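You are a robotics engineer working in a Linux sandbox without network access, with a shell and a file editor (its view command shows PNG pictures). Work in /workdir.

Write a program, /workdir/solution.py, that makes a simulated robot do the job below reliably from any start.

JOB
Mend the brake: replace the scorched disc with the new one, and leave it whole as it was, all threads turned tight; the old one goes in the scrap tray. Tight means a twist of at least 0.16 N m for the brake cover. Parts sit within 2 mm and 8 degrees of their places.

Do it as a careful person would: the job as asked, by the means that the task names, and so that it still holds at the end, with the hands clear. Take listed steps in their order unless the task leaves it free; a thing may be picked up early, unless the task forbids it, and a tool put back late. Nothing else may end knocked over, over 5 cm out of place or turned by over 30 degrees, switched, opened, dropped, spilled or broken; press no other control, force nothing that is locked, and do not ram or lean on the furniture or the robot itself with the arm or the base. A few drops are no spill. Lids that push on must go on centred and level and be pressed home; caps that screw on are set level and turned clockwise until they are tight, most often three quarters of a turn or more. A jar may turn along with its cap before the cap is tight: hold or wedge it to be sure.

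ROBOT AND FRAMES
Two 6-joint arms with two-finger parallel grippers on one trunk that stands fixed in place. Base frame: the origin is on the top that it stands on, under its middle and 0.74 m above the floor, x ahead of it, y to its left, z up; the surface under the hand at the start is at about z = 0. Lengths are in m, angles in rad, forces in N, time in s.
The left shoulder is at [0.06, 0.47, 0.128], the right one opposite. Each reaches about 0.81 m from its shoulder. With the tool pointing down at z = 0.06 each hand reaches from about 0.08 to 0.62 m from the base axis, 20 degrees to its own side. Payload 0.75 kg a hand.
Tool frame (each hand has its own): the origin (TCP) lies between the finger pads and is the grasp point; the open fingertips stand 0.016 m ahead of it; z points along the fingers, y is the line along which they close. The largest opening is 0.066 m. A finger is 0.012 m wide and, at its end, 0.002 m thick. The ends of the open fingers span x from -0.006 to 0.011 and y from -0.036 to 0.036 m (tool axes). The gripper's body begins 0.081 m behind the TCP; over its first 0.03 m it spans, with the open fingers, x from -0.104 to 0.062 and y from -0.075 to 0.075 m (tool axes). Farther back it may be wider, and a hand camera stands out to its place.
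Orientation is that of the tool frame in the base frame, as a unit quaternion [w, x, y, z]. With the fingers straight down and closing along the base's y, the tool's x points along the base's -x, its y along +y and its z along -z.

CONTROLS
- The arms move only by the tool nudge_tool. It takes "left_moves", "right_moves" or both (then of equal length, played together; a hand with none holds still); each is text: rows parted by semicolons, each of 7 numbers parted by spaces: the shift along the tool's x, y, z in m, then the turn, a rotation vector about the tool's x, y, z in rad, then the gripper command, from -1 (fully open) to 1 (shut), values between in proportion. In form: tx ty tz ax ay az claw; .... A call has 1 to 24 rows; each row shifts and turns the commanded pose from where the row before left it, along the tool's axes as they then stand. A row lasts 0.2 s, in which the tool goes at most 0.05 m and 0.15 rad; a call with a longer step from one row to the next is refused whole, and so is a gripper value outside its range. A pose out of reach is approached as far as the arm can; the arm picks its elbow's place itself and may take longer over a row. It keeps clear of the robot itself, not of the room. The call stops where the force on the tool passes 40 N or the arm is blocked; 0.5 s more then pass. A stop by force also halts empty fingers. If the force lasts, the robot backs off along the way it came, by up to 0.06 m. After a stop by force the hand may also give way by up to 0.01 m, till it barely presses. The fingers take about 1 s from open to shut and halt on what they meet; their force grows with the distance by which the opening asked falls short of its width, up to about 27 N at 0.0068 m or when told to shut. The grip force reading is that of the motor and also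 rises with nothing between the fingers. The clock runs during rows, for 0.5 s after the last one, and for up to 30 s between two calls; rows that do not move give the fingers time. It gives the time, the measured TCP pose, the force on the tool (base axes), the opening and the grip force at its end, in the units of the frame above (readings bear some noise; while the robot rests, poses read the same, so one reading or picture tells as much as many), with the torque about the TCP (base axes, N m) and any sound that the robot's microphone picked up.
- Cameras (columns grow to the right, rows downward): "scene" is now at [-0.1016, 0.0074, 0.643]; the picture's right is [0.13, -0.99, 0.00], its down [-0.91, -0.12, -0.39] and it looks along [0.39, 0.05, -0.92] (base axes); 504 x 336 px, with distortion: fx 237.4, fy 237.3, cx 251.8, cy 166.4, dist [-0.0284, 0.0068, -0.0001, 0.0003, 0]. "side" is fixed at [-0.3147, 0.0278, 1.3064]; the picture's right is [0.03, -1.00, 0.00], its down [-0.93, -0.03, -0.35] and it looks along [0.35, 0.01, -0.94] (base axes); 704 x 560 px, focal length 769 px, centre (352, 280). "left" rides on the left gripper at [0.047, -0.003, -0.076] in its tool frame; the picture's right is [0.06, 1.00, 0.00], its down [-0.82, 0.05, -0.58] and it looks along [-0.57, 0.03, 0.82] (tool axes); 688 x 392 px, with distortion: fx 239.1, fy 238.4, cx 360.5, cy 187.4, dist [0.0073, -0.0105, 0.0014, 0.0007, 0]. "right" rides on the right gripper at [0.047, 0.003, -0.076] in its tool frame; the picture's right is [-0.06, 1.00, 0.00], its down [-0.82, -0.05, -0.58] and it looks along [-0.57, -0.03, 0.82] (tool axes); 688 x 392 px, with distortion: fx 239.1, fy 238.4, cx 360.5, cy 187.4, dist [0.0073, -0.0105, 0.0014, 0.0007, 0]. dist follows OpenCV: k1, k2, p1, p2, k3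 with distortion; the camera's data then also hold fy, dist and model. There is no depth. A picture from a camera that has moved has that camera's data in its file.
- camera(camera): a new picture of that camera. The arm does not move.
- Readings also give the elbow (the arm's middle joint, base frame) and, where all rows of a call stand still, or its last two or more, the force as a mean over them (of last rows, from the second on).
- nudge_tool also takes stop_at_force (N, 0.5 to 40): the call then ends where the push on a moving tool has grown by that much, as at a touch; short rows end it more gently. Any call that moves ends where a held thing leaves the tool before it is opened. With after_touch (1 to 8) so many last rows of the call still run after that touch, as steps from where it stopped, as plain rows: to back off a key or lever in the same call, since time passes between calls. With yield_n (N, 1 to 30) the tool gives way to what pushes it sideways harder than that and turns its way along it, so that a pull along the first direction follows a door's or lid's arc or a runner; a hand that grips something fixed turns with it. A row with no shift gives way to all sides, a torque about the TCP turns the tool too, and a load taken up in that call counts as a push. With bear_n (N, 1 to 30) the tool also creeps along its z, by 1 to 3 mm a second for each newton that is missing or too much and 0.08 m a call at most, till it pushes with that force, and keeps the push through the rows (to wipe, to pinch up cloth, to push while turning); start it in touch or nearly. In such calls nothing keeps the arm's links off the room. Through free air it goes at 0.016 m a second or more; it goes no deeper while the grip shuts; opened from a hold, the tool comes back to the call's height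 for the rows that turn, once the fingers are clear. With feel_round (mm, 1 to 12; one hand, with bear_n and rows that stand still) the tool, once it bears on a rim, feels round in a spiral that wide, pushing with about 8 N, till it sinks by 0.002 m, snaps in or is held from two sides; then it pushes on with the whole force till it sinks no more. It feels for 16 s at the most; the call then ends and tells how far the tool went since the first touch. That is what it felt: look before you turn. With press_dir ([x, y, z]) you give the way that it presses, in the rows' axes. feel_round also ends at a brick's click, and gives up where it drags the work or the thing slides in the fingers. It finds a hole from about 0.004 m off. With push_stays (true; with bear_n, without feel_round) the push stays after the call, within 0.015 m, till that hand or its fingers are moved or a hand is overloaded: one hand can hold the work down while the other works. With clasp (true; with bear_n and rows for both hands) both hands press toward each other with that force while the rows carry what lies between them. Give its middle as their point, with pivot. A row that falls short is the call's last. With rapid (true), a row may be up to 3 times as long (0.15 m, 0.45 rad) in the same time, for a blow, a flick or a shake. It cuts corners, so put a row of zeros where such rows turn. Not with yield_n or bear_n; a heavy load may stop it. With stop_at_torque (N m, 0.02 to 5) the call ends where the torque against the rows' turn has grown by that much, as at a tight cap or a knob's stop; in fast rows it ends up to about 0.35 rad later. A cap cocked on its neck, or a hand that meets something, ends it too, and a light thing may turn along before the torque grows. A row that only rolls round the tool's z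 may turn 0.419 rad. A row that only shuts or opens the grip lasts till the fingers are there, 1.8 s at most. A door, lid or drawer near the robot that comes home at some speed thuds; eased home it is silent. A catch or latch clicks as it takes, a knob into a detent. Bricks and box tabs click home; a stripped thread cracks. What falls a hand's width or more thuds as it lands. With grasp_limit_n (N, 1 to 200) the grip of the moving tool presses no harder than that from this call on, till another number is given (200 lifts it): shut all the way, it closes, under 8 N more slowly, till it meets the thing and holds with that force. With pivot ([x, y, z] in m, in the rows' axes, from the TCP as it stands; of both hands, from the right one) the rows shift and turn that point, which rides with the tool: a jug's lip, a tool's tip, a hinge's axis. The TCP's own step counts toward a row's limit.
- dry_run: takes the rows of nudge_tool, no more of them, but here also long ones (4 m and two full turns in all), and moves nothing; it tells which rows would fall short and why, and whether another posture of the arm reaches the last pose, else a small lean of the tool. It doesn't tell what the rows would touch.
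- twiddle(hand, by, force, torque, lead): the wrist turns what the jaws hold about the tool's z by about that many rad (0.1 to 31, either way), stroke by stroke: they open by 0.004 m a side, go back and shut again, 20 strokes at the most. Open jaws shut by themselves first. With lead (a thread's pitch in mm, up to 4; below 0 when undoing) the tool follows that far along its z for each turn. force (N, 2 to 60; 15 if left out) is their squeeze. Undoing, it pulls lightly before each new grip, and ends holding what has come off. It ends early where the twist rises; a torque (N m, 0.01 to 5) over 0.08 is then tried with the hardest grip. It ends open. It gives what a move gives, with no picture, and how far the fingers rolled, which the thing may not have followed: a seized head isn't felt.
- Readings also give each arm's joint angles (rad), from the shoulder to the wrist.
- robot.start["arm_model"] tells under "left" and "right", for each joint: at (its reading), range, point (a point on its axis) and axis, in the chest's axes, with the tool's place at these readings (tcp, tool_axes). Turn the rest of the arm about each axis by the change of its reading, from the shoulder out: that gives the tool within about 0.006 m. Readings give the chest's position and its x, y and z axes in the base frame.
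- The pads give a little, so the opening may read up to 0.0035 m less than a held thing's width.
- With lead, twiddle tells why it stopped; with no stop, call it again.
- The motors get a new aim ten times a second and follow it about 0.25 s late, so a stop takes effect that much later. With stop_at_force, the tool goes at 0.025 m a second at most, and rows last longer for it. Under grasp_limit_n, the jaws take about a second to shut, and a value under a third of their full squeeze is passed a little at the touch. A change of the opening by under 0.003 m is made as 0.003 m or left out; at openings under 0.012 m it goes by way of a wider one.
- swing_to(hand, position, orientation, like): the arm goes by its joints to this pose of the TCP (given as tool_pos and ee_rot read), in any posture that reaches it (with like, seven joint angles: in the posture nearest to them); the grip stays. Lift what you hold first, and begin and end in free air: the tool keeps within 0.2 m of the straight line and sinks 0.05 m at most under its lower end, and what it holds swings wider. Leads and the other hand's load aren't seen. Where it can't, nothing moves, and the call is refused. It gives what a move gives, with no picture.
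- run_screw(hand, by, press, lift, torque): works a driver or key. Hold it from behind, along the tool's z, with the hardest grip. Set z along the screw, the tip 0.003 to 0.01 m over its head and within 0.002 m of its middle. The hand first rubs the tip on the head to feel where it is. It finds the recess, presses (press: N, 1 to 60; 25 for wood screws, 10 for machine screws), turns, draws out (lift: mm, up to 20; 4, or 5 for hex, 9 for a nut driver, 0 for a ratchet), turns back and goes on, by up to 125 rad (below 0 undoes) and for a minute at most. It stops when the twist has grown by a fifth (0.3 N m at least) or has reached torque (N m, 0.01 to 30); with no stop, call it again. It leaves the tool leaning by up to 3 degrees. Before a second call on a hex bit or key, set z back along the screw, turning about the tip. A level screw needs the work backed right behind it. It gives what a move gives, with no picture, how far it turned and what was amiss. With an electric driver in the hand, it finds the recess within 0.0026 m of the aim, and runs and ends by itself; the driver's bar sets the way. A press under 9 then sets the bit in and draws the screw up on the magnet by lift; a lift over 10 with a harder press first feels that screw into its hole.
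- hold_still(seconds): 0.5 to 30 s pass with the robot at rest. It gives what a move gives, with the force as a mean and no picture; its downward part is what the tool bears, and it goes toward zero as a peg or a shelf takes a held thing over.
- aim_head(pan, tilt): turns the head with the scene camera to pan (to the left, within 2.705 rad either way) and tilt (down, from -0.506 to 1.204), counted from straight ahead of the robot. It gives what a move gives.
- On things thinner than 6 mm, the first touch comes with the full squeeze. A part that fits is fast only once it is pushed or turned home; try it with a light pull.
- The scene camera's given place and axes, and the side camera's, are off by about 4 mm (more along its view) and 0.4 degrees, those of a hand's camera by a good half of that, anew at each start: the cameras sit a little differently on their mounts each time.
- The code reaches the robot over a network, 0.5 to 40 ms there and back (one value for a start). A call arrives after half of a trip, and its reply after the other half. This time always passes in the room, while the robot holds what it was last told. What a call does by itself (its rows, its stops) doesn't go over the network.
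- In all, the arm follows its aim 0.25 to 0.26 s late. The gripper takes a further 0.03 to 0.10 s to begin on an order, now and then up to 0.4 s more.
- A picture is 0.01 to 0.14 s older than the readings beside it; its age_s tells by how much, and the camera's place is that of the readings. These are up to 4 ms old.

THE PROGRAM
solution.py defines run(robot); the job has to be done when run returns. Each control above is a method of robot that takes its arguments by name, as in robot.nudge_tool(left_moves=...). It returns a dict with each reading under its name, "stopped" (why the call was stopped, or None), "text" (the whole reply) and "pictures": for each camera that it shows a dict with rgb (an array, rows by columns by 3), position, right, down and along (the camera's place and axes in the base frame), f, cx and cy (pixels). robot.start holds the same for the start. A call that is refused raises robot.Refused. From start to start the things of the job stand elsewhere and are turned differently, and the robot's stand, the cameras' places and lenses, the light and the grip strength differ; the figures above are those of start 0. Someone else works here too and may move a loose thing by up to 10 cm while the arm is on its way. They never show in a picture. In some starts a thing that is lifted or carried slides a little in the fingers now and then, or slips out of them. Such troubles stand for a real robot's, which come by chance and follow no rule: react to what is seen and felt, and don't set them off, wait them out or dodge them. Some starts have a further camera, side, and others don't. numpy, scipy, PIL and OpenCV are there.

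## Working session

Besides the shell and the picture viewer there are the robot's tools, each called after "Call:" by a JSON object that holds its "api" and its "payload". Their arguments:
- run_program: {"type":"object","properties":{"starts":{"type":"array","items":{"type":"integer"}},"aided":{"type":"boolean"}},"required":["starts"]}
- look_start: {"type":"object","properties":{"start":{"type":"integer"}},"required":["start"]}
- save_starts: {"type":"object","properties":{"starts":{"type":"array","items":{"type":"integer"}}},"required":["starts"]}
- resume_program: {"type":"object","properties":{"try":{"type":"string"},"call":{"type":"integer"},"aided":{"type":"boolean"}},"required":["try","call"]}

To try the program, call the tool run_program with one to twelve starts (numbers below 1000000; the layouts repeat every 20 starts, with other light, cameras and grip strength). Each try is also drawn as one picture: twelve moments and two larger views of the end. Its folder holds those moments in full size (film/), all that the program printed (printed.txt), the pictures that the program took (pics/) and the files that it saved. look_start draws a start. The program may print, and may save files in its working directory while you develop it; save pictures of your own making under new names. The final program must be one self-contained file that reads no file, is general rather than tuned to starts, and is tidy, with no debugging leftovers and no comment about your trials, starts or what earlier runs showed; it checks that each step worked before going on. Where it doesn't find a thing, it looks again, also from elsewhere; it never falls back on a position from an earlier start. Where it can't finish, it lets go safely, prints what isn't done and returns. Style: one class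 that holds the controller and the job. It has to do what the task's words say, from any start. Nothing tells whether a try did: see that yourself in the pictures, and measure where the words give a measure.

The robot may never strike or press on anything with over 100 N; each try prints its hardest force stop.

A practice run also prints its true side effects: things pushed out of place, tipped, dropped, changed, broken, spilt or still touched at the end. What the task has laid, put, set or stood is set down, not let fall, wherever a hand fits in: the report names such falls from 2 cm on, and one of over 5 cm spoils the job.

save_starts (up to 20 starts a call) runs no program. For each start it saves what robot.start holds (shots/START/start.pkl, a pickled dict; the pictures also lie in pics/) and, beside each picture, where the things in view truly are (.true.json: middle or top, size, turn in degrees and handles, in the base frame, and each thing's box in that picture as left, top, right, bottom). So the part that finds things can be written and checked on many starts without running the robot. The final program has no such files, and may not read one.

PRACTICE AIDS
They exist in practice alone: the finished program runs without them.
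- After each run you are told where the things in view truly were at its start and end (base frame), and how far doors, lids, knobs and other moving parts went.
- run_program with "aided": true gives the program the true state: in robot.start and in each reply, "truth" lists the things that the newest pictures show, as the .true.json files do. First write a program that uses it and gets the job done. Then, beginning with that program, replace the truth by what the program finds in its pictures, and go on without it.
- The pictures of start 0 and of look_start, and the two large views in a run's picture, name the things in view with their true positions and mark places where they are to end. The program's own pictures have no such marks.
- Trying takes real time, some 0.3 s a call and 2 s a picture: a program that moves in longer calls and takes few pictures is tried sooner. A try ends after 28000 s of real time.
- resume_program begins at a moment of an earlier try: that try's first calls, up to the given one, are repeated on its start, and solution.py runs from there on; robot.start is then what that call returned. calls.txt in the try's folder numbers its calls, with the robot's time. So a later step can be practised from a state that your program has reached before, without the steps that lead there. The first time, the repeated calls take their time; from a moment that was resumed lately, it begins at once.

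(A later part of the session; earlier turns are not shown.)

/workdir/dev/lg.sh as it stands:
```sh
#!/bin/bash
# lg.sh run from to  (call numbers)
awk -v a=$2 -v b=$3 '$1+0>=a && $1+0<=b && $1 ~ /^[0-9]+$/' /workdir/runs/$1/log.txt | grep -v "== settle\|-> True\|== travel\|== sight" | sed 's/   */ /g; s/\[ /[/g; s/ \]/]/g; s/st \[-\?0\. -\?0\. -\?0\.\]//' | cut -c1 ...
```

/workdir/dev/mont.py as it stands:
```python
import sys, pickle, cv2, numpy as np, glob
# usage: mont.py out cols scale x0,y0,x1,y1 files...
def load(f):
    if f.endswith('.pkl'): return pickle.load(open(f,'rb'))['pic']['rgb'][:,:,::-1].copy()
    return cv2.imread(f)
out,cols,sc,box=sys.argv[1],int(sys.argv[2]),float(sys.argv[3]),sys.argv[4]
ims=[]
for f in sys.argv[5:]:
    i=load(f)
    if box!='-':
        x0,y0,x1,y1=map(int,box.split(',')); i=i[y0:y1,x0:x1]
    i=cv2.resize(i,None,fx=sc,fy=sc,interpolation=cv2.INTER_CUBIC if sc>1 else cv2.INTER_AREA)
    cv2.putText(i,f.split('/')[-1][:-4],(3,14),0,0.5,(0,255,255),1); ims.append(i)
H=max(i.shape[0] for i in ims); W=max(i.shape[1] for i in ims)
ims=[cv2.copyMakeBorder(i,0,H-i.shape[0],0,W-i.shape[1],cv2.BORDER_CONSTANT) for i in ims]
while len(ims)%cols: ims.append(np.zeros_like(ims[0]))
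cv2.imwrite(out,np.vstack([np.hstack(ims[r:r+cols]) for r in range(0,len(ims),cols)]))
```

Call:
{"api": "run_program", "payload": {"starts": [19,20,21,22,23,24,25,26,27,28,29,30], "aided": true}}

```text
start 19: the program ran to its end; ended at 442 s after 356 calls; force stops 0; side effects: none; picture: runs/019_start19/film.png
truly, at the start (base frame, m): disc middle [0.16, 0.22, 0.011], turned 170.0 degrees; brake cover middle [0.205, 0.02, 0.086], turned -90.0 degrees; brake tray top [0.063, -0.174, 0.004], turned -99.0 degrees; brake leaflet middle [0.43, 0.123, 0.133], turned -77.0 degrees; scrap tray middle [0.063, -0.174, 0.014], turned -99.0 degrees
truly, at the end (base frame, m): disc middle [0.205, 0.02, 0.072], turned 179.0 degrees; brake cover middle [0.205, 0.02, 0.086], turned 50.0 degrees; scorched disc middle [0.062, -0.173, 0.015], turned -91.0 degrees; brake tray top [0.063, -0.174, 0.004], turned -99.0 degrees; scrap tray middle [0.063, -0.174, 0.014], turned -99.0 degrees; brake leaflet middle [0.43, 0.123, 0.133], turned -77.0 degrees
calls 356 real 356

start 20: the program ran to its end; ended at 423 s after 351 calls; force stops 0; side effects: none; picture: runs/019_start20/film.png
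truly, at the start (base frame, m): disc middle [0.059, 0.17, 0.011], turned 77.0 degrees; brake cover middle [0.205, 0.07, 0.086], turned -90.0 degrees; brake tray top [0.136, -0.147, 0.004], turned -105.0 degrees; brake leaflet middle [0.486, 0.053, 0.133], turned -101.0 degrees; scrap tray middle [0.136, -0.147, 0.014], turned -105.0 degrees
truly, at the end (base frame, m): disc middle [0.205, 0.07, 0.072], turned 90.0 degrees; brake cover middle [0.205, 0.07, 0.086], turned 58.0 degrees; scorched disc middle [0.135, -0.146, 0.015], turned -89.0 degrees; brake tray top [0.136, -0.147, 0.004], turned -105.0 degrees; scrap tray middle [0.136, -0.147, 0.014], turned -105.0 degrees; brake leaflet middle [0.486, 0.053, 0.133], turned -101.0 degrees
calls 351 real 341

start 21: the program ran to its end; ended at 433 s after 355 calls; force stops 0; side effects: none; picture: runs/019_start21/film.png
truly, at the start (base frame, m): disc middle [0.293, 0.144, 0.011], turned 61.0 degrees; brake cover middle [0.255, 0.02, 0.086], turned -90.0 degrees; brake tray top [0.158, -0.181, 0.004], turned -115.0 degrees; brake leaflet middle [0.518, 0.121, 0.133], turned -84.0 degrees; scrap tray middle [0.158, -0.181, 0.014], turned -115.0 degrees
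truly, at the end (base frame, m): disc middle [0.255, 0.02, 0.072], turned 0.0 degrees; brake cover middle [0.255, 0.02, 0.086], turned 58.0 degrees; scorched disc middle [0.157, -0.181, 0.015], turned -89.0 degrees; brake tray top [0.158, -0.181, 0.004], turned -115.0 degrees; scrap tray middle [0.158, -0.181, 0.014], turned -115.0 degrees; brake leaflet middle [0.518, 0.121, 0.133], turned -84.0 degrees
calls 355 real 357

start 22: the program ran to its end; ended at 505 s after 373 calls; force stops 0; side effects: none; picture: runs/019_start22/film.png
truly, at the start (base frame, m): disc middle [0.146, 0.113, 0.011], turned -116.0 degrees; brake cover middle [0.255, 0.02, 0.086], turned -90.0 degrees; brake tray top [0.17, -0.147, 0.004], turned -91.0 degrees; brake leaflet middle [0.43, 0.125, 0.133], turned -83.0 degrees; scrap tray middle [0.17, -0.147, 0.014], turned -91.0 degrees
truly, at the end (base frame, m): disc middle [0.255, 0.02, 0.072], turned -90.0 degrees; brake cover middle [0.255, 0.02, 0.086], turned 41.0 degrees; scorched disc middle [0.167, -0.15, 0.015], turned -87.0 degrees; brake tray top [0.17, -0.147, 0.004], turned -91.0 degrees; scrap tray middle [0.17, -0.147, 0.014], turned -91.0 degrees; brake leaflet middle [0.43, 0.125, 0.133], turned -83.0 degrees
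calls 373 real 440

start 23: the program ran to its end; ended at 402 s after 327 calls; force stops 0; side effects: none; picture: runs/019_start23/film.png
truly, at the start (base frame, m): disc middle [0.262, 0.269, 0.011], turned -150.0 degrees; brake cover middle [0.205, 0.07, 0.086], turned -90.0 degrees; brake tray top [0.162, -0.138, 0.004], turned -76.0 degrees; brake leaflet middle [0.468, 0.037, 0.133], turned -96.0 degrees; scrap tray middle [0.162, -0.138, 0.014], turned -76.0 degrees
truly, at the end (base frame, m): disc middle [0.205, 0.07, 0.072], turned -180.0 degrees; brake cover middle [0.205, 0.07, 0.086], turned 44.0 degrees; scorched disc middle [0.161, -0.139, 0.015], turned -91.0 degrees; brake tray top [0.162, -0.138, 0.004], turned -76.0 degrees; scrap tray middle [0.162, -0.138, 0.014], turned -76.0 degrees; brake leaflet middle [0.468, 0.037, 0.133], turned -96.0 degrees
calls 327 real 326

start 24: the program ran to its end; ended at 443 s after 362 calls; force stops 0; side effects: none; picture: runs/019_start24/film.png
truly, at the start (base frame, m): disc middle [0.199, 0.181, 0.011], turned 51.0 degrees; brake cover middle [0.205, -0.03, 0.086], turned -90.0 degrees; brake tray top [0.096, -0.163, 0.004], turned -112.0 degrees; brake leaflet middle [0.422, -0.032, 0.133], turned -91.0 degrees; scrap tray middle [0.096, -0.163, 0.014], turned -112.0 degrees
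truly, at the end (base frame, m): disc middle [0.205, -0.03, 0.072], turned 3.0 degrees; brake magnet middle [0.205, -0.03, 0.079], turned 90.0 degrees; brake cover middle [0.205, -0.03, 0.086], turned -77.0 degrees; scorched disc middle [0.1, -0.163, 0.015], turned -91.0 degrees; brake tray top [0.096, -0.163, 0.004], turned -112.0 degrees; scrap tray middle [0.096, -0.163, 0.014], turned -112.0 degrees; brake leaflet middle [0.422, -0.032, 0.133], turned -91.0 degrees
calls 362 real 364

start 25: the program ran to its end; ended at 413 s after 335 calls; force stops 0; side effects: none; picture: runs/019_start25/film.png
truly, at the start (base frame, m): disc middle [0.155, 0.197, 0.011], turned -177.0 degrees; brake cover middle [0.155, -0.03, 0.086], turned -90.0 degrees; brake tray top [0.201, -0.293, 0.004], turned -89.0 degrees; brake leaflet middle [0.428, 0.029, 0.133], turned -103.0 degrees; scrap tray middle [0.201, -0.293, 0.014], turned -89.0 degrees
truly, at the end (base frame, m): disc middle [0.155, -0.03, 0.072], turned -180.0 degrees; brake magnet middle [0.155, -0.03, 0.079], turned -90.0 degrees; brake cover middle [0.155, -0.03, 0.086], turned -83.0 degrees; scorched disc middle [0.181, -0.294, 0.015], turned -90.0 degrees; brake tray top [0.202, -0.292, 0.004], turned -89.0 degrees; scrap tray middle [0.202, -0.292, 0.014], turned -89.0 degrees; brake leaflet middle [0.428, 0.029, 0.133], turned -103.0 degrees
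calls 335 real 344

start 26: the program ran to its end; ended at 405 s after 329 calls; force stops 0; side effects: none; picture: runs/019_start26/film.png
truly, at the start (base frame, m): disc middle [0.221, 0.19, 0.011], turned 70.0 degrees; brake cover middle [0.155, 0.02, 0.086], turned -90.0 degrees; brake tray top [0.175, -0.239, 0.004], turned -95.0 degrees; brake leaflet middle [0.398, -0.015, 0.133], turned -84.0 degrees; scrap tray middle [0.175, -0.239, 0.014], turned -95.0 degrees
truly, at the end (base frame, m): disc middle [0.155, 0.02, 0.072], turned -180.0 degrees; brake cover middle [0.155, 0.02, 0.086], turned 52.0 degrees; scorched disc middle [0.174, -0.237, 0.015], turned -89.0 degrees; brake tray top [0.176, -0.238, 0.004], turned -95.0 degrees; scrap tray middle [0.176, -0.238, 0.014], turned -95.0 degrees; brake leaflet middle [0.398, -0.015, 0.133], turned -84.0 degrees
calls 329 real 327

start 27: the program ran to its end; ended at 407 s after 328 calls; force stops 0; side effects: none; picture: runs/019_start27/film.png
truly, at the start (base frame, m): disc middle [0.098, 0.172, 0.011], turned -104.0 degrees; brake cover middle [0.205, 0.07, 0.086], turned -90.0 degrees; brake tray top [0.126, -0.131, 0.004], turned -59.0 degrees; brake leaflet middle [0.461, 0.024, 0.133], turned -87.0 degrees; scrap tray middle [0.126, -0.131, 0.014], turned -59.0 degrees
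truly, at the end (base frame, m): disc middle [0.205, 0.07, 0.072], turned -90.0 degrees; brake cover middle [0.205, 0.07, 0.086], turned 33.0 degrees; scorched disc middle [0.122, -0.13, 0.015], turned -89.0 degrees; brake tray top [0.126, -0.131, 0.004], turned -59.0 degrees; scrap tray middle [0.126, -0.131, 0.014], turned -59.0 degrees; brake leaflet middle [0.461, 0.024, 0.133], turned -87.0 degrees
calls 328 real 334

start 28: the program ran to its end; ended at 434 s after 353 calls; force stops 0; side effects: none; picture: runs/019_start28/film.png
truly, at the start (base frame, m): disc middle [0.176, 0.234, 0.011], turned -4.0 degrees; brake cover middle [0.155, 0.02, 0.086], turned -90.0 degrees; brake tray top [0.084, -0.242, 0.004], turned -57.0 degrees; brake leaflet middle [0.377, 0.027, 0.133], turned -75.0 degrees; scrap tray middle [0.084, -0.242, 0.014], turned -57.0 degrees
truly, at the end (base frame, m): disc middle [0.155, 0.02, 0.072], turned -180.0 degrees; brake cover middle [0.155, 0.02, 0.086], turned 65.0 degrees; scorched disc middle [0.082, -0.243, 0.015], turned -89.0 degrees; brake tray top [0.084, -0.242, 0.004], turned -57.0 degrees; scrap tray middle [0.084, -0.242, 0.014], turned -57.0 degrees; brake leaflet middle [0.377, 0.027, 0.133], turned -75.0 degrees
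calls 353 real 346

start 29: the program ran to its end; ended at 473 s after 391 calls; force stops 0; side effects: none; picture: runs/019_start29/film.png
truly, at the start (base frame, m): disc middle [0.058, 0.099, 0.011], turned 77.0 degrees; brake cover middle [0.255, 0.02, 0.086], turned -90.0 degrees; brake tray top [0.178, -0.182, 0.004], turned -108.0 degrees; brake leaflet middle [0.521, 0.043, 0.133], turned -91.0 degrees; scrap tray middle [0.178, -0.182, 0.014], turned -108.0 degrees
truly, at the end (base frame, m): disc middle [0.255, 0.02, 0.072], turned -4.0 degrees; brake cover middle [0.255, 0.02, 0.086], turned 19.0 degrees; scorched disc middle [0.177, -0.181, 0.015], turned -84.0 degrees; brake tray top [0.178, -0.182, 0.004], turned -108.0 degrees; scrap tray middle [0.178, -0.182, 0.014], turned -108.0 degrees
Setback: the magnet left the fingers
Setback: the magnet left the fingers
Setback: the cover left the fingers
calls 391 real 375

start 30: the program ran to its end; ended at 423 s after 341 calls; force stops 0; side effects: none; picture: runs/019_start30/film.png
truly, at the start (base frame, m): disc middle [0.096, 0.128, 0.011], turned 81.0 degrees; brake cover middle [0.155, -0.03, 0.086], turned -90.0 degrees; brake tray top [0.037, -0.155, 0.004], turned -64.0 degrees; brake leaflet middle [0.418, -0.041, 0.133], turned -102.0 degrees; scrap tray middle [0.037, -0.155, 0.014], turned -64.0 degrees
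truly, at the end (base frame, m): disc middle [0.155, -0.03, 0.072], turned -1.0 degrees; brake magnet middle [0.154, -0.03, 0.079], turned 90.0 degrees; brake cover middle [0.155, -0.03, 0.086], turned -84.0 degrees; scorched disc middle [0.036, -0.156, 0.015], turned -89.0 degrees; brake tray top [0.037, -0.155, 0.004], turned -64.0 degrees; scrap tray middle [0.037, -0.155, 0.014], turned -64.0 degrees; brake leaflet middle [0.418, -0.041, 0.133], turned -102.0 degrees
calls 341 real 334
```

```bash
cd /workdir; cat > dev/slips.sh <<'E'
#!/bin/bash
for f in /workdir/runs/$1*/log.txt; do r=$(basename $(dirname $f)); for n in $(grep "!! .*left the fingers" $f | awk '{print $1}'); do echo "-- $r $n"; /workdir/dev/lg.sh $r $((n-2)) $n 150 | grep ">\|==" ; /workdir/dev/lg.sh $r $((n+1)) $((n+14)) 130 | grep "fit [^b]" | head -1; done; done
E
chmod +x dev/slips.sh; dev/slips.sh 019; grep "== step" runs/019_start22/log.txt | tr -s ' ' | tr '\n' ';'; echo; grep "== step" runs/019_start21/log.txt | tr -s ' ' | tr '\n' ';'; echo; n=$(grep "== scrap" runs/019_start25/log.txt | awk '{print $1}'); dev/lg.sh 019_start25 $n $((n+14))
```

```text
-- 019_start29 209
 207 > l 4 [-141.9 201.2 50.7] tilt[-0.1 -0.2] yaw -0.5 F [0.4 -0.1 -5.3] Mz 0.01 w 43.5  T(115 221 38 y-91.0 t0) 
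 208 == put_on left t=249
 209 > l 7 [-92.8 125. 126.4] tilt[0. -0.1] yaw -0.3 F [-0.4 0.2 -0.5] Mz -0.04 w 0.0  stopped in row 5 (left hand): the held thing left the tool; the
 209 == recover t=252
 214 fit magnet s24 0.07 n16 [-102.7 142.5 -0.1] tilt[0.5 -0.8] yaw -0.0 T(141 195 14 y-86.0 t0)
-- 019_start29 225
 223 > l 4 [-114.7 175.1 49.2] tilt[-0.1 -0.9] yaw 3.9 F [0.5 -0.2 -6.3] Mz 0.05 w 43.5  T(141 195 37 y-86.0 t1) 
 224 == put_on left t=268
 225 > l 6 [-58.8 86. 153.] tilt[0.2 0.1] yaw 1.2 F [0.7 2. -0.6] Mz -0.03 w 0.0  stopped in row 6 (left hand): the held thing left the tool; the comm
 225 == recover t=271
 230 fit magnet s24 0.04 n16 [-70. 105.2 0.1] tilt[0.5 -0.8] yaw -178.0 T(182 160 14 y-117.0 t0)
-- 019_start29 272
 270 > l 3 [3.1 177.7 66.9] tilt[-0.1 -0.] yaw 37.0 F [2. -3.1 -1.8] Mz 0.09 w 65.9  
 271 > l 1 [3. 178.8 67.7] tilt[-0.3 -0.2] yaw 36.9 F [2.4 -2.6 -0.4] Mz -0.04 w 42.9  
 272 > l 4 [3.6 177.2 93.2] tilt[-0.4 0.3] yaw 37.0 F [0.4 0. -1.1] Mz -0.04 w 32.3  stopped in row 4 (left hand): the held thing left the tool; the c
 272 == recover t=322
 277 fit cover s24 0.18 n17 [17.2 167.7 0.5] tilt[-0.5 0.3] yaw -127.8 T(275 179 32 y59.0 t0)
 6 == step t=6; 90 == step t=184; 122 == step t=218; 154 == step t=253; 198 == step t=299; 236 == step t=340; 293 == step t=397; 371 == step t=501;
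 6 == step t=6; 98 == step t=129; 131 == step t=165; 164 == step t=202; 210 == step t=252; 244 == step t=291; 282 == step t=330; 353 == step t=428;
 126 == scrap right t=158
 127 > r 6 [43.5 -130. 149.7] tilt[-0. -1.1] yaw -0.3 F [2. 4.5 0.] Mz -0.08 w 23.7 st [1. 0.4 4.4] T(200 -160 136 y-90.0 t2) 
 128 > r 6 [89.5 -260.2 107.1] tilt[-0. -0.2] yaw 0.3 F [2.3 3.1 0.] Mz -0.10 w 23.7 st [1.5 0.5 3.7] T(250 -292 93 y-90.0 t3) 
 129 fit tray s24 0.53 n26 [48.8 -262.7 4.5] tilt[0.1 0.1] yaw 92.8 T(201 -293 14 y-89.0 t0)
 129 fit tray s24 0.55 n27 [63.7 -261.9 4.6] tilt[0.2 -0.] yaw 92.7 T(201 -293 14 y-89.0 t0)
 130 > r 2 [89.1 -260.5 105.3] tilt[0.4 0.2] yaw 0.6 F [-2.8 -2.6 -1.5] Mz -0.04 w 23.7  T(250 -292 91 y-90.0 t3) 
 131 > r 3 [64.9 -262.8 73.3] tilt[0.2 -0.] yaw 0.4 F [4.1 3.6 -0.6] Mz 0.05 w 23.7 st [0.2 0.1 0.1] T(224 -293 59 y-90.0 t3) 
 132 fit tray s24 0.36 n24 [63.3 -262.7 4.] tilt[0.2 0.] yaw 90.5 T(201 -293 14 y-89.0 t0)
 132 fit tray s24 0.68 n28 [43.2 -263.3 3.8] tilt[0.2 0.] yaw 93.3 T(201 -293 14 y-89.0 t0)
 133 > r 3 [81.7 -261.5 106.1] tilt[-0.3 -0.] yaw 0.1 F [-1. 0.3 -3.8] Mz -0.02 w 23.7  T(242 -293 92 y-90.0 t3) 
 134 > r 2 [83.3 -263.5 105.5] tilt[0.2 0.2] yaw 0.5 F [-2.8 -1.8 -1.4] Mz -0.04 w 23.7 st [2. -2. 1.3] T(244 -295 91 y-90.0 t3) 
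 135 fit tray s24 0.98 n46 [37.3 -262.9 5.6] tilt[0.8 -0.1] yaw 91.9 T(201 -293 14 y-89.0 t0)
 136 > r 2 [83.5 -264.1 106.9] tilt[-0. -0.] yaw 0.4 F [2. 3.8 0.4] Mz -0.10 w 23.7  T(244 -295 92 y-90.0 t3) 
 137 > r 3 [38.4 -263.9 74.3] tilt[-0.2 -0.3] yaw -0.2 F [3.4 3.1 -1.1] Mz 0.02 w 23.7 st [0.1 0.2 -0.5] T(196 -294 60 y-91.0 t3) 
 138 fit tray s24 0.77 n37 [40.3 -263.5 3.7] tilt[0.4 0.2] yaw 91.1 T(201 -293 14 y-89.0 t0)
 138 fit tray s24 0.79 n30 [24.3 -263.8 3.9] tilt[0.5 0.] yaw 91.2 T(201 -293 14 y-89.0 t0)
 138 == set_down right t=169
 139 > r 9 [23.3 -264.6 36.5] tilt[0. 0.3] yaw 0.3 F [0.8 0. 0.9] Mz 0.00 w 23.7  T(181 -294 22 y-91.0 t2) 
 139 == lower right t=171
 140 > r 2 [22.6 -265. 31.] tilt[0.6 0.6] yaw 0.7 F [-0.6 1.7 1.8] Mz -0.02 w 23.7  T(180 -295 16 y-90.0 t2) 
```

```bash
cd /workdir; python3 dev/mont.py v/a.png 3 0.66 - runs/019_start25/o/0129.jpg runs/019_start25/o/0132.jpg runs/019_start25/o/0135.jpg runs/019_start25/o/0138.jpg $(ls runs/019_start25/o/014[0-9].jpg | head -1) runs/019_start25/o/0005.jpg; grep -h "fit tray" runs/019_*/log.txt | awk '{print $5}' | tr '\n' ' '; dev/lg.sh 019_start22 6 30
```

```text
1.00 0.99 1.00 0.98 1.00 1.00 1.00 1.00 1.00 1.00 1.00 0.68 0.08 0.53 0.55 0.36 0.68 0.98 0.77 0.79 1.00 1.00 1.00 1.00 1.00 1.00 1.00 1.00 1.00 1.00  6 == step t=6
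 6 == bring cover brake t=6
 6 == lift_off left cover t=6
 6 == unscrew left t=6
 6 == stroke left t=6
 6 -> (np.float64(-4.050000000000008), np.float64(1.7499999999999725))
 6 == grasp_on_brake left cover t=6
 7 > l 1 [-94.9 310.1 218.3] tilt[-0.4 0.6] yaw 0.6 F [2.3 -0.7 1.3] Mz -0.05 w 65.9  
 8 > l 17 [-44. 153.4 187.7] tilt[0.1 -0.9] yaw -114.6 F [-1.5 5.2 -1.9] Mz 0.05 w 65.9  
 9 > l 17 [-1.1 -2.3 161.6] tilt[0.2 -0.2] yaw 128.5 F [-3.6 7.3 -0.9] Mz 0.09 w 65.9  
 10 fit brake s54 0.77 n218 [2.2 2.7 -1.] tilt[-1. -1.3] yaw -1.3 
 10 fit brake s55 0.77 n219 [2.2 2.7 -1.] tilt[-1. -1.3] yaw -1.3 
 10 fit brake s14 0.78 n220 [2.2 2.7 -1.] tilt[-1. -1.2] yaw -1.3 
 10 fit brake s57 0.77 n217 [2.2 2.7 -1.] tilt[-1. -1.2] yaw -1.3 
 10 fit brake s58 0.77 n219 [2.2 2.7 -1.] tilt[-1. -1.2] yaw -1.3 
 10 fit brake s14 0.77 n219 [2.2 2.7 -1.] tilt[-1. -1.2] yaw -1.3 
 10 fit brake s60 0.78 n220 [2.2 2.7 -1.] tilt[-1. -1.2] yaw -1.3 
 10 err [0.6 0.8 1.1] [-1.2 1. 1.3] tool [-0.5 -1.6 162.7] tilt[1.1 1.1] yaw 129.8
 11 > l 5 [0.5 -0.7 146.8] tilt[-0.1 -0.] yaw 128.9 F [-0.8 -1.2 1.6] Mz 0.09 w 65.9  
 12 fit brake s6 0.78 n218 [0. 0. 0.3] tilt[0.1 0.] yaw 0.0 
 12 fit brake s54 0.79 n220 [-0. 0.1 0.3] tilt[0.1 -0.] yaw 0.0 
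 12 fit brake s55 0.79 n220 [-0. 0.1 0.3] tilt[0.1 -0.] yaw 0.0 
 12 err [0.3 0.7 0.8] [-1.3 0.9 1.3] tool [0.1 -0.7 146.5] tilt[-0.3 0.] yaw 128.9
 12 fit cover s9 1.00 n97 [-0. -0. 54.] tilt[0. 0.] yaw -0.0 T(255 20 86 y-90.0 t0)
 12 == close_on left cover t=23
 13 > l 6 [-0.3 -0.5 120.7] tilt[-0.2 -0.1] yaw 128.6 F [0.2 -2. 2.4] Mz 0.08 w 65.9  
 14 > l 1 [0. 0.1 118.6] tilt[0. -0.2] yaw 128.7 F [1. -3.2 5.9] Mz -0.03 w 42.5  
 15 > l 2 [0. 0. 118.6] tilt[0. -0.2] yaw 128.7 F [-0.4 0.8 -1.2] Mz 0.00 w 42.5  T(255 20 86 y-90.0 t0) 
 16 > l 15 [0. -0.3 119.8] tilt[0.2 -0.1] yaw 100.0 F [1.9 -3.3 3.] Mz -0.10 w 42.5  T(255 20 88 y-118.0 t0) 
 16 == comes_free left t=32
 17 > l 2 [0. -0.3 119.9] tilt[0.3 -0.3] yaw 100.4 F [-1.5 1.1 -14.7] Mz -0.10 w 42.5  T(255 20 88 y-118.0 t0) 
 18 > l 2 [0. -0.3 119.9] tilt[0.3 -0.3] yaw 100.6 F [2.2 -2.6 1.3] Mz -0.10 w 42.5  T(255 20 88 y-118.0 t0) 
 18 -> False
 18 == let_go left t=34
 19 > l 2 [0. -0.3 119.9] tilt[0.3 -0.3] yaw 100.6 F [1.8 -2.6 1.8] Mz -0.10 w 42.5  
 20 > l 1 [1. -0.4 119.6] tilt[0. -0.3] yaw 100.9 F [1.5 -3.9 0.8] Mz -0.05 w 52.6  
 21 > l 4 [-0.3 2.3 145.3] tilt[0.4 -1.] yaw 101.1 F [0.1 0.8 -2.6] Mz -0.05 w 52.6  
 22 > l 1 [-0.2 0.8 147.9] tilt[0.1 -0.] yaw 101.1 F [1.7 -4.6 -0.6] Mz 0.00 w 65.5 st [1. -2.4 2.6] 
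 23 > l 15 [0.6 -0.8 153.7] tilt[-0. 0.3] yaw 129.8 F [-0.1 0.5 -0.1] Mz 0.07 w 65.5 st [1. -2.3 2.7] 
 23 == grasp_on_brake left cover t=42
 24 > l 1 [0.5 -0.9 153.8] tilt[-0.1 0.3] yaw 129.3 F [-0.3 -0.2 -0.8] Mz 0.05 w 65.5 st [1. -2.3 2.7] 
 25 > l 2 [-0.1 1.7 160.8] tilt[0.2 -0.4] yaw 129.0 F [-2.3 5.2 -2.1] Mz 0.07 w 65.5 st [1. -2.3 2.6] 
 26 > l 2 [0.4 0.7 162.] tilt[0. -0.2] yaw 128.9 F [-1.8 4. -2.6] Mz 0.09 w 65.5 st [1.5 -3.4 4.5] 
 27 fit brake s6 0.69 n124 [-0.1 0.2 0.] tilt[0. -0.1] yaw -0.0 
 27 fit brake s54 0.69 n124 [-0.1 0.2 0.] tilt[0. -0.1] yaw -0.0 
 27 fit brake s55 0.69 n124 [-0.1 0.2 0.] tilt[0. -0.1] yaw -0.0 
 27 fit brake s14 0.69 n124 [-0.1 0.2 0.] tilt[0. -0.1] yaw -0.0 
 27 fit brake s57 0.69 n124 [-0.1 0.3 0.] tilt[0. -0.1] yaw -0.0 
 27 fit brake s58 0.69 n124 [-0.1 0.2 0.] tilt[0. -0.1] yaw -0.0 
 27 fit brake s14 0.69 n124 [-0.1 0.2 0.] tilt[0. -0.1] yaw -0.0 
 27 fit brake s60 0.69 n124 [-0.1 0.2 0.] tilt[0. -0.1] yaw -0.0 
 27 fit brake s61 0.69 n124 [-0.1 0.2 0.] tilt[0. -0.1] yaw -0.0 
 27 fit brake s14 0.69 n124 [-0.1 0.2 0.] tilt[0. -0.1] yaw -0.0 
 27 fit brake s63 0.69 n124 [-0.1 0.2 0.] tilt[0. -0.1] yaw -0.0 
 27 fit brake s64 0.69 n124 [-0.1 0.2 0.] tilt[0. -0.1] yaw -0.0 
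 27 fit brake s14 0.69 n123 [-0.1 0.2 0.] tilt[0. -0.1] yaw -0.0 
 27 fit brake s66 0.69 n124 [-0.1 0.3 0.] tilt[0. -0.1] yaw -0.0 
 27 fit brake s67 0.69 n124 [-0.1 0.3 0.] tilt[0. -0.1] yaw -0.0 
 27 fit brake s14 0.69 n124 [-0.1 0.2 0.] tilt[0. -0.1] yaw -0.0 
 27 fit brake s69 0.69 n124 [-0.1 0.2 0.] tilt[0. -0.1] yaw -0.0 
 27 fit brake s70 0.69 n124 [-0.1 0.2 0.] tilt[0. -0.1] yaw -0.0 
 27 fit brake s14 0.69 n124 [-0.1 0.2 0.] tilt[0. -0.1] yaw -0.0 
 27 fit brake s72 0.69 n124 [-0.1 0.2 0.] tilt[0. -0.1] yaw -0.0 
 27 fit brake s73 0.69 n123 [-0.1 0.2 0.] tilt[0. -0.1] yaw -0.0 
 27 fit brake s14 0.69 n124 [-0.1 0.2 0.] tilt[0. -0.1] yaw -0.0 
 27 fit brake s75 0.69 n124 [-0.1 0.2 0.] tilt[0. -0.1] yaw -0.0 
 27 fit brake s76 0.69 n124 [-0.1 0.2 0.] tilt[0. -0.1] yaw -0.0 
 27 fit brake s14 0.69 n124 [-0.1 0.2 0.] tilt[0. -0.1] yaw -0.0 
 27 fit brake s78 0.69 n124 [-0.1 0.2 0.] tilt[0. -0.1] yaw -0.0 
 27 fit brake s79 0.69 n123 [-0.1 0.3 0.] tilt[0. -0.1] yaw -0.0 
 27 fit brake s14 0.69 n124 [-0.1 0.3 0.] tilt[0. -0.1] yaw -0.0 
 27 fit brake s81 0.69 n124 [-0.1 0.2 0.] tilt[0. -0.1] yaw -0.0 
 27 err [0.3 0.8 0.8] [-1.4 0.8 1.3] tool [0.4 0.8 162.] tilt[-0. -0.1] yaw 128.9
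 28 > l 6 [0.2 -0.3 145.7] tilt[-0. -0.1] yaw 128.8 F [0.5 -2.1 2.] Mz 0.06 w 65.5  
 29 > l 4 [0.1 0.4 147.3] tilt[0.1 -0.4] yaw 128.7 F [-0.7 1.9 -1.6] Mz 0.04 w 65.5  
 30 fit brake s6 0.69 n116 [0. 0.2 -0.1] tilt[-0. -0.] yaw -0.1 
 30 fit brake s54 0.69 n116 [0. 0.1 -0.1] tilt[-0. 0.1] yaw -0.1 
 30 fit brake s55 0.70 n117 [0. 0.1 -0.1] tilt[-0. 0.1] yaw -0.1 
 30 fit brake s14 0.70 n117 [0.1 0.1 -0.1] tilt[-0. 0.1] yaw -0.1 
 30 fit brake s57 0.70 n117 [0. 0.1 -0.1] tilt[-0. 0.1] yaw -0.1 
 30 fit brake s58 0.70 n117 [0. 0.1 -0.1] tilt[-0. 0.1] yaw -0.1 
 30 fit brake s14 0.43 n58 [7.8 -0.5 4.3] tilt[-1.4 0.4] yaw -2.2 
 30 fit brake s60 0.70 n117 [0.1 0.1 -0.1] tilt[-0. 0.1] yaw -0.1 
 30 fit brake s61 0.70 n117 [0.1 0.1 -0.1] tilt[-0. 0.1] yaw -0.1 
 30 fit brake s14 0.69 n116 [0. 0.1 -0.1] tilt[-0. 0.] yaw -0.1 
 30 fit brake s63 0.70 n117 [0.1 0.1 -0.1] tilt[-0. 0.1] yaw -0.1 
 30 fit brake s64 0.70 n117 [0. 0.1 -0.1] tilt[-0. 0.1] yaw -0.1 
 30 fit brake s14 0.70 n117 [0.1 0.1 -0.1] tilt[-0. 0.1] yaw -0.1 
 30 fit brake s66 0.70 n117 [0. 0.1 -0.1] tilt[-0. 0.1] yaw -0.1 
 30 fit brake s67 0.70 n117 [0. 0.1 -0.1] tilt[-0. 0.1] yaw -0.1 
 30 fit brake s14 0.44 n59 [7.8 -0.6 4.4] tilt[-1.4 0.4] yaw -2.1 
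 30 fit brake s69 0.69 n116 [0. 0.1 -0.1] tilt[-0. 0.1] yaw -0.1 
 30 fit brake s70 0.70 n117 [0. 0.1 -0.1] tilt[-0. 0.1] yaw -0.1 
 30 fit brake s14 0.70 n117 [0.1 0.1 -0.1] tilt[-0. 0.1] yaw -0.1 
 30 fit brake s72 0.52 n85 [1.1 0. -1.8] tilt[0.1 -0.2] yaw 1.5 
 30 fit brake s73 0.70 n117 [0. 0.1 -0.1] tilt[-0. 0.1] yaw -0.1 
 30 fit brake s14 0.70 n117 [0. 0.1 -0.1] tilt[-0. 0.1] yaw -0.1 
 30 fit brake s75 0.69 n116 [0. 0.1 -0.1] tilt[-0. 0.1] yaw -0.1 
 30 fit brake s76 0.69 n116 [0. 0.1 -0.1] tilt[-0. 0.] yaw -0.1 
 30 fit brake s14 0.70 n117 [0. 0.1 -0.1] tilt[-0. 0.1] yaw -0.1 
 30 err [0.3 0.5 0.9] [-1.3 0.9 1.4] tool [0.2 0.1 147.4] tilt[0.1 -0.5] yaw 128.7
 30 fit cover s9 1.00 n96 [-0.1 0. 55.3] tilt[0. 0.] yaw 0.0 T(255 20 88 y-118.0 t0)
 30 == close_on left cover t=58[ WARN:0@0.061] global loadsave.cpp:275 findDecoder imread_('runs/019_start25/o/0005.jpg'): can't open/read file: check file path/integrity
Traceback (most recent call last):
  File "/workdir/dev/mont.py", line 12, in <module>
    i=cv2.resize(i,None,fx=sc,fy=sc,interpolation=cv2.INTER_CUBIC if sc>1 else cv2.INTER_AREA)
cv2.error: OpenCV(4.12.0) /io/opencv/modules/imgproc/src/resize.cpp:4208: error: (-215:Assertion failed) !ssize.empty() in function 'resize'
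```

View /workdir/v/a.png

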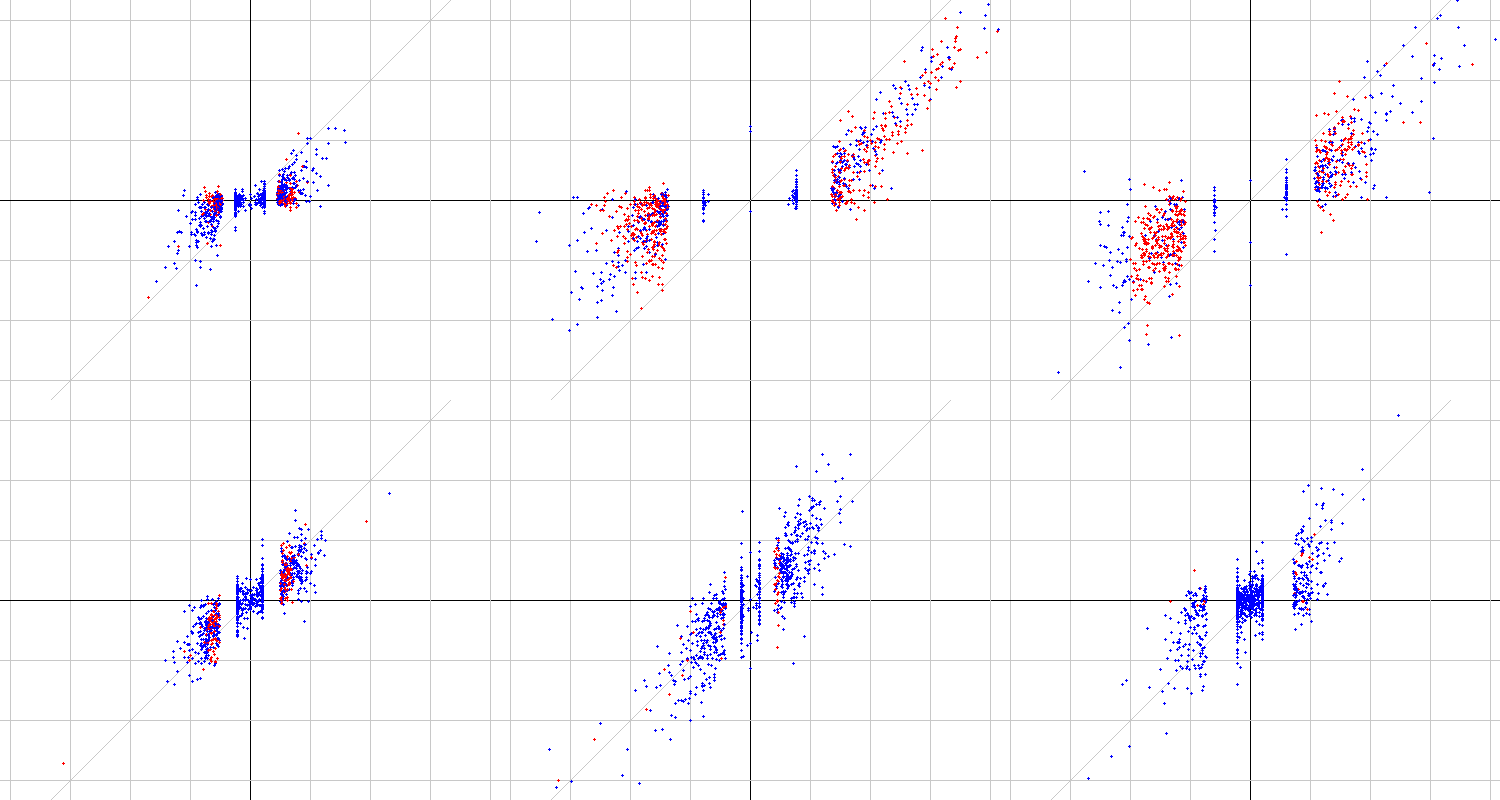

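```bash
cd /workdir; python3 dev/mont.py v/a.png 3 0.62 - runs/019_start25/o/0129.jpg runs/019_start25/o/0132.jpg runs/019_start25/o/0135.jpg runs/019_start25/o/0138.jpg $(ls runs/019_start25/o/014[0-9].jpg | head -1) runs/019_start22/o/0030.jpg
```

```text
(no output)
```

View /workdir/v/a.png

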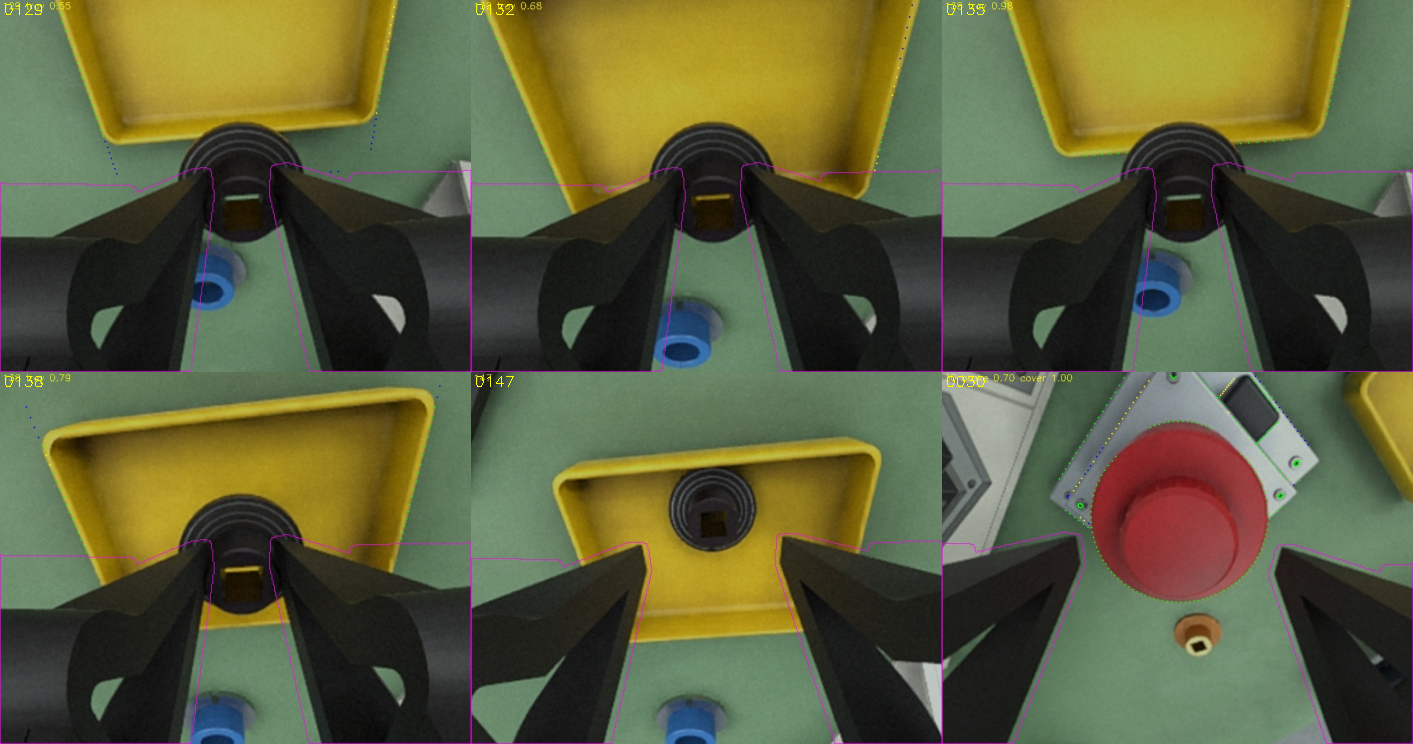

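```bash
cd /workdir; python3 - <<'E'
import pickle,glob,numpy as np,cv2
np.set_printoptions(precision=3,suppress=True,linewidth=200)
s=pickle.load(open(sorted(glob.glob('shots/*/start.pkl'))[0],'rb'))
for k,v in s['arm_model']['left'].items(): print(k,np.array(v).tolist() if k=='range' else np.array(v).round(3).tolist())
print(s['arm_model']['right']['range'], s['arm_model']['right']['axis'])
E
ls runs/016_start18/film runs/016_start18/o | tr '\n' ' '; python3 dev/mont.py v/b.png 2 2.2 100,0,420,220 runs/016_start18/film/*[0-9]*.png 2>/dev/null; python3 - <<'E'
import cv2,glob
f=sorted(glob.glob('/workdir/runs/016_start18/film/*'))
a=cv2.imread(f[2]); print(f[2],a.shape)
b=cv2.imread('/workdir/start0/pics/000_side.png')
import pickle
c=[p for p in sorted(glob.glob('/workdir/runs/016_start18/o/01[2-3]*.pkl'))]
print(c)
d=pickle.load(open(c[1],'rb'))['pic']['rgb'][:,:,::-1]
import numpy as np
A=cv2.resize(a,(660,int(a.shape[0]*660/a.shape[1]))); D=cv2.resize(d,(770,A.shape[0]))
cv2.imwrite('/workdir/v/a.png',np.hstack([A,D]))
E
```

```text
at [0.657, -0.061, 0.0, 1.43, 0.001, 1.79, 0.655]
range [[-3.05433, 3.05433], [-1.81514, 1.22173], [0.0, 0.0], [0.03491, 3.10669], [-3.05433, 3.05433], [-1.8326, 2.19911], [-3.05433, 3.05433]]
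point [[0.06, 0.47, -0.048], [0.06, 0.47, 0.0], [0.06, 0.47, 0.0], [0.092, 0.445, 0.303], [0.248, 0.325, 0.343], [0.325, 0.265, 0.363], [0.324, 0.266, 0.259]]
axis [[0.0, 0.0, -1.0], [0.611, 0.792, 0.0], [0.0, 0.0, 0.0], [0.611, 0.792, 0.0], [-0.775, 0.599, -0.201], [0.611, 0.791, -0.001], [0.014, -0.01, 1.0]]
runs/016_start18/film: 00_0s.png 01_67s.png 02_119s.png 03_170s.png 04_191s.png 05_205s.png 06_212s.png 07_223s.png 08_233s.png 09_241s.png 10_245s.png 11_248s.png  runs/016_start18/o: 0002.jpg 0002.pkl 0004.jpg 0004.pkl 0006.jpg 0006.pkl 0010.jpg 0010.pkl 0013.jpg 0013.pkl 0037.jpg 0037.pkl 0039.jpg 0039.pkl 0056.jpg 0056.pkl 0058.jpg 0058.pkl 0075.jpg 0075.pkl 0078.jpg 0078.pkl 0090.jpg 0090.pkl 0093.jpg 0093.pkl 0105.jpg 0105.pkl 0109.jpg 0109.pkl 0113.jpg 0113.pkl 0122.jpg 0122.pkl 0128.jpg 0128.pkl 0131.jpg 0131.pkl 0133.jpg 0133.pkl 0135.jpg 0135.pkl 0137.jpg 0137.pkl 0139.jpg 0139.pkl 0141.jpg 0141.pkl 0143.jpg 0143.pkl 0145.jpg 0145.pkl 0147.jpg 0147.pkl 0149.jpg 0149.pkl 0151.jpg 0151.pkl 0153.jpg 0153.pkl 0155.jpg 0155.pkl 0157.jpg 0157.pkl 0159.jpg 0159.pkl 0161.jpg 0161.pkl 0163.jpg 0163.pkl 0165.jpg 0165.pkl 0167.jpg 0167.pkl 0169.jpg 0169.pkl 0171.jpg 0171.pkl 0173.jpg 0173.pkl 0175.jpg 0175.pkl 0177.jpg 0177.pkl 0179.jpg 0179.pkl 0181.jpg 0181.pkl 0183.jpg 0183.pkl 0185.jpg 0185.pkl 0187.jpg 0187.pkl 0189.jpg 0189.pkl 0191.jpg 0191.pkl 0193.jpg 0193.pkl 0195.jpg 0195.pkl 0197.jpg 0197.pkl 0199.jpg 0199.pkl 0201.jpg 0201.pkl 0203.jpg 0203.pkl 0205.jpg 0205.pkl 0207.jpg 0207.pkl 0209.jpg 0209.pkl 0211.jpg 0211.pkl 0213.jpg 0213.pkl 0215.jpg 0215.pkl 0217.jpg 0217.pkl 0219.jpg 0219.pkl 0221.jpg 0221.pkl 0223.jpg 0223.pkl 0225.jpg 0225.pkl 0227.jpg 0227.pkl 0229.jpg 0229.pkl 0231.jpg 0231.pkl 0233.jpg 0233.pkl 0235.jpg 0235.pkl 0237.jpg 0237.pkl 0239.jpg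 0239.pkl 0241.jpg 0241.pkl 0243.jpg 0243.pkl 0245.jpg 0245.pkl 0247.jpg 0247.pkl 0249.jpg 0249.pkl 0251.jpg 0251.pkl 0253.jpg 0253.pkl 0255.jpg 0255.pkl 0257.jpg 0257.pkl /workdir/runs/016_start18/film/02_119s.png (400, 640, 3)
['/workdir/runs/016_start18/o/0122.pkl', '/workdir/runs/016_start18/o/0128.pkl', '/workdir/runs/016_start18/o/0131.pkl', '/workdir/runs/016_start18/o/0133.pkl', '/workdir/runs/016_start18/o/0135.pkl', '/workdir/runs/016_start18/o/0137.pkl', '/workdir/runs/016_start18/o/0139.pkl']Traceback (most recent call last):
  File "<stdin>", line 4, in <module>
numpy._core._exceptions._UFuncOutputCastingError: Cannot cast ufunc 'multiply' output from dtype('float64') to dtype('bool') with casting rule 'same_kind'
```

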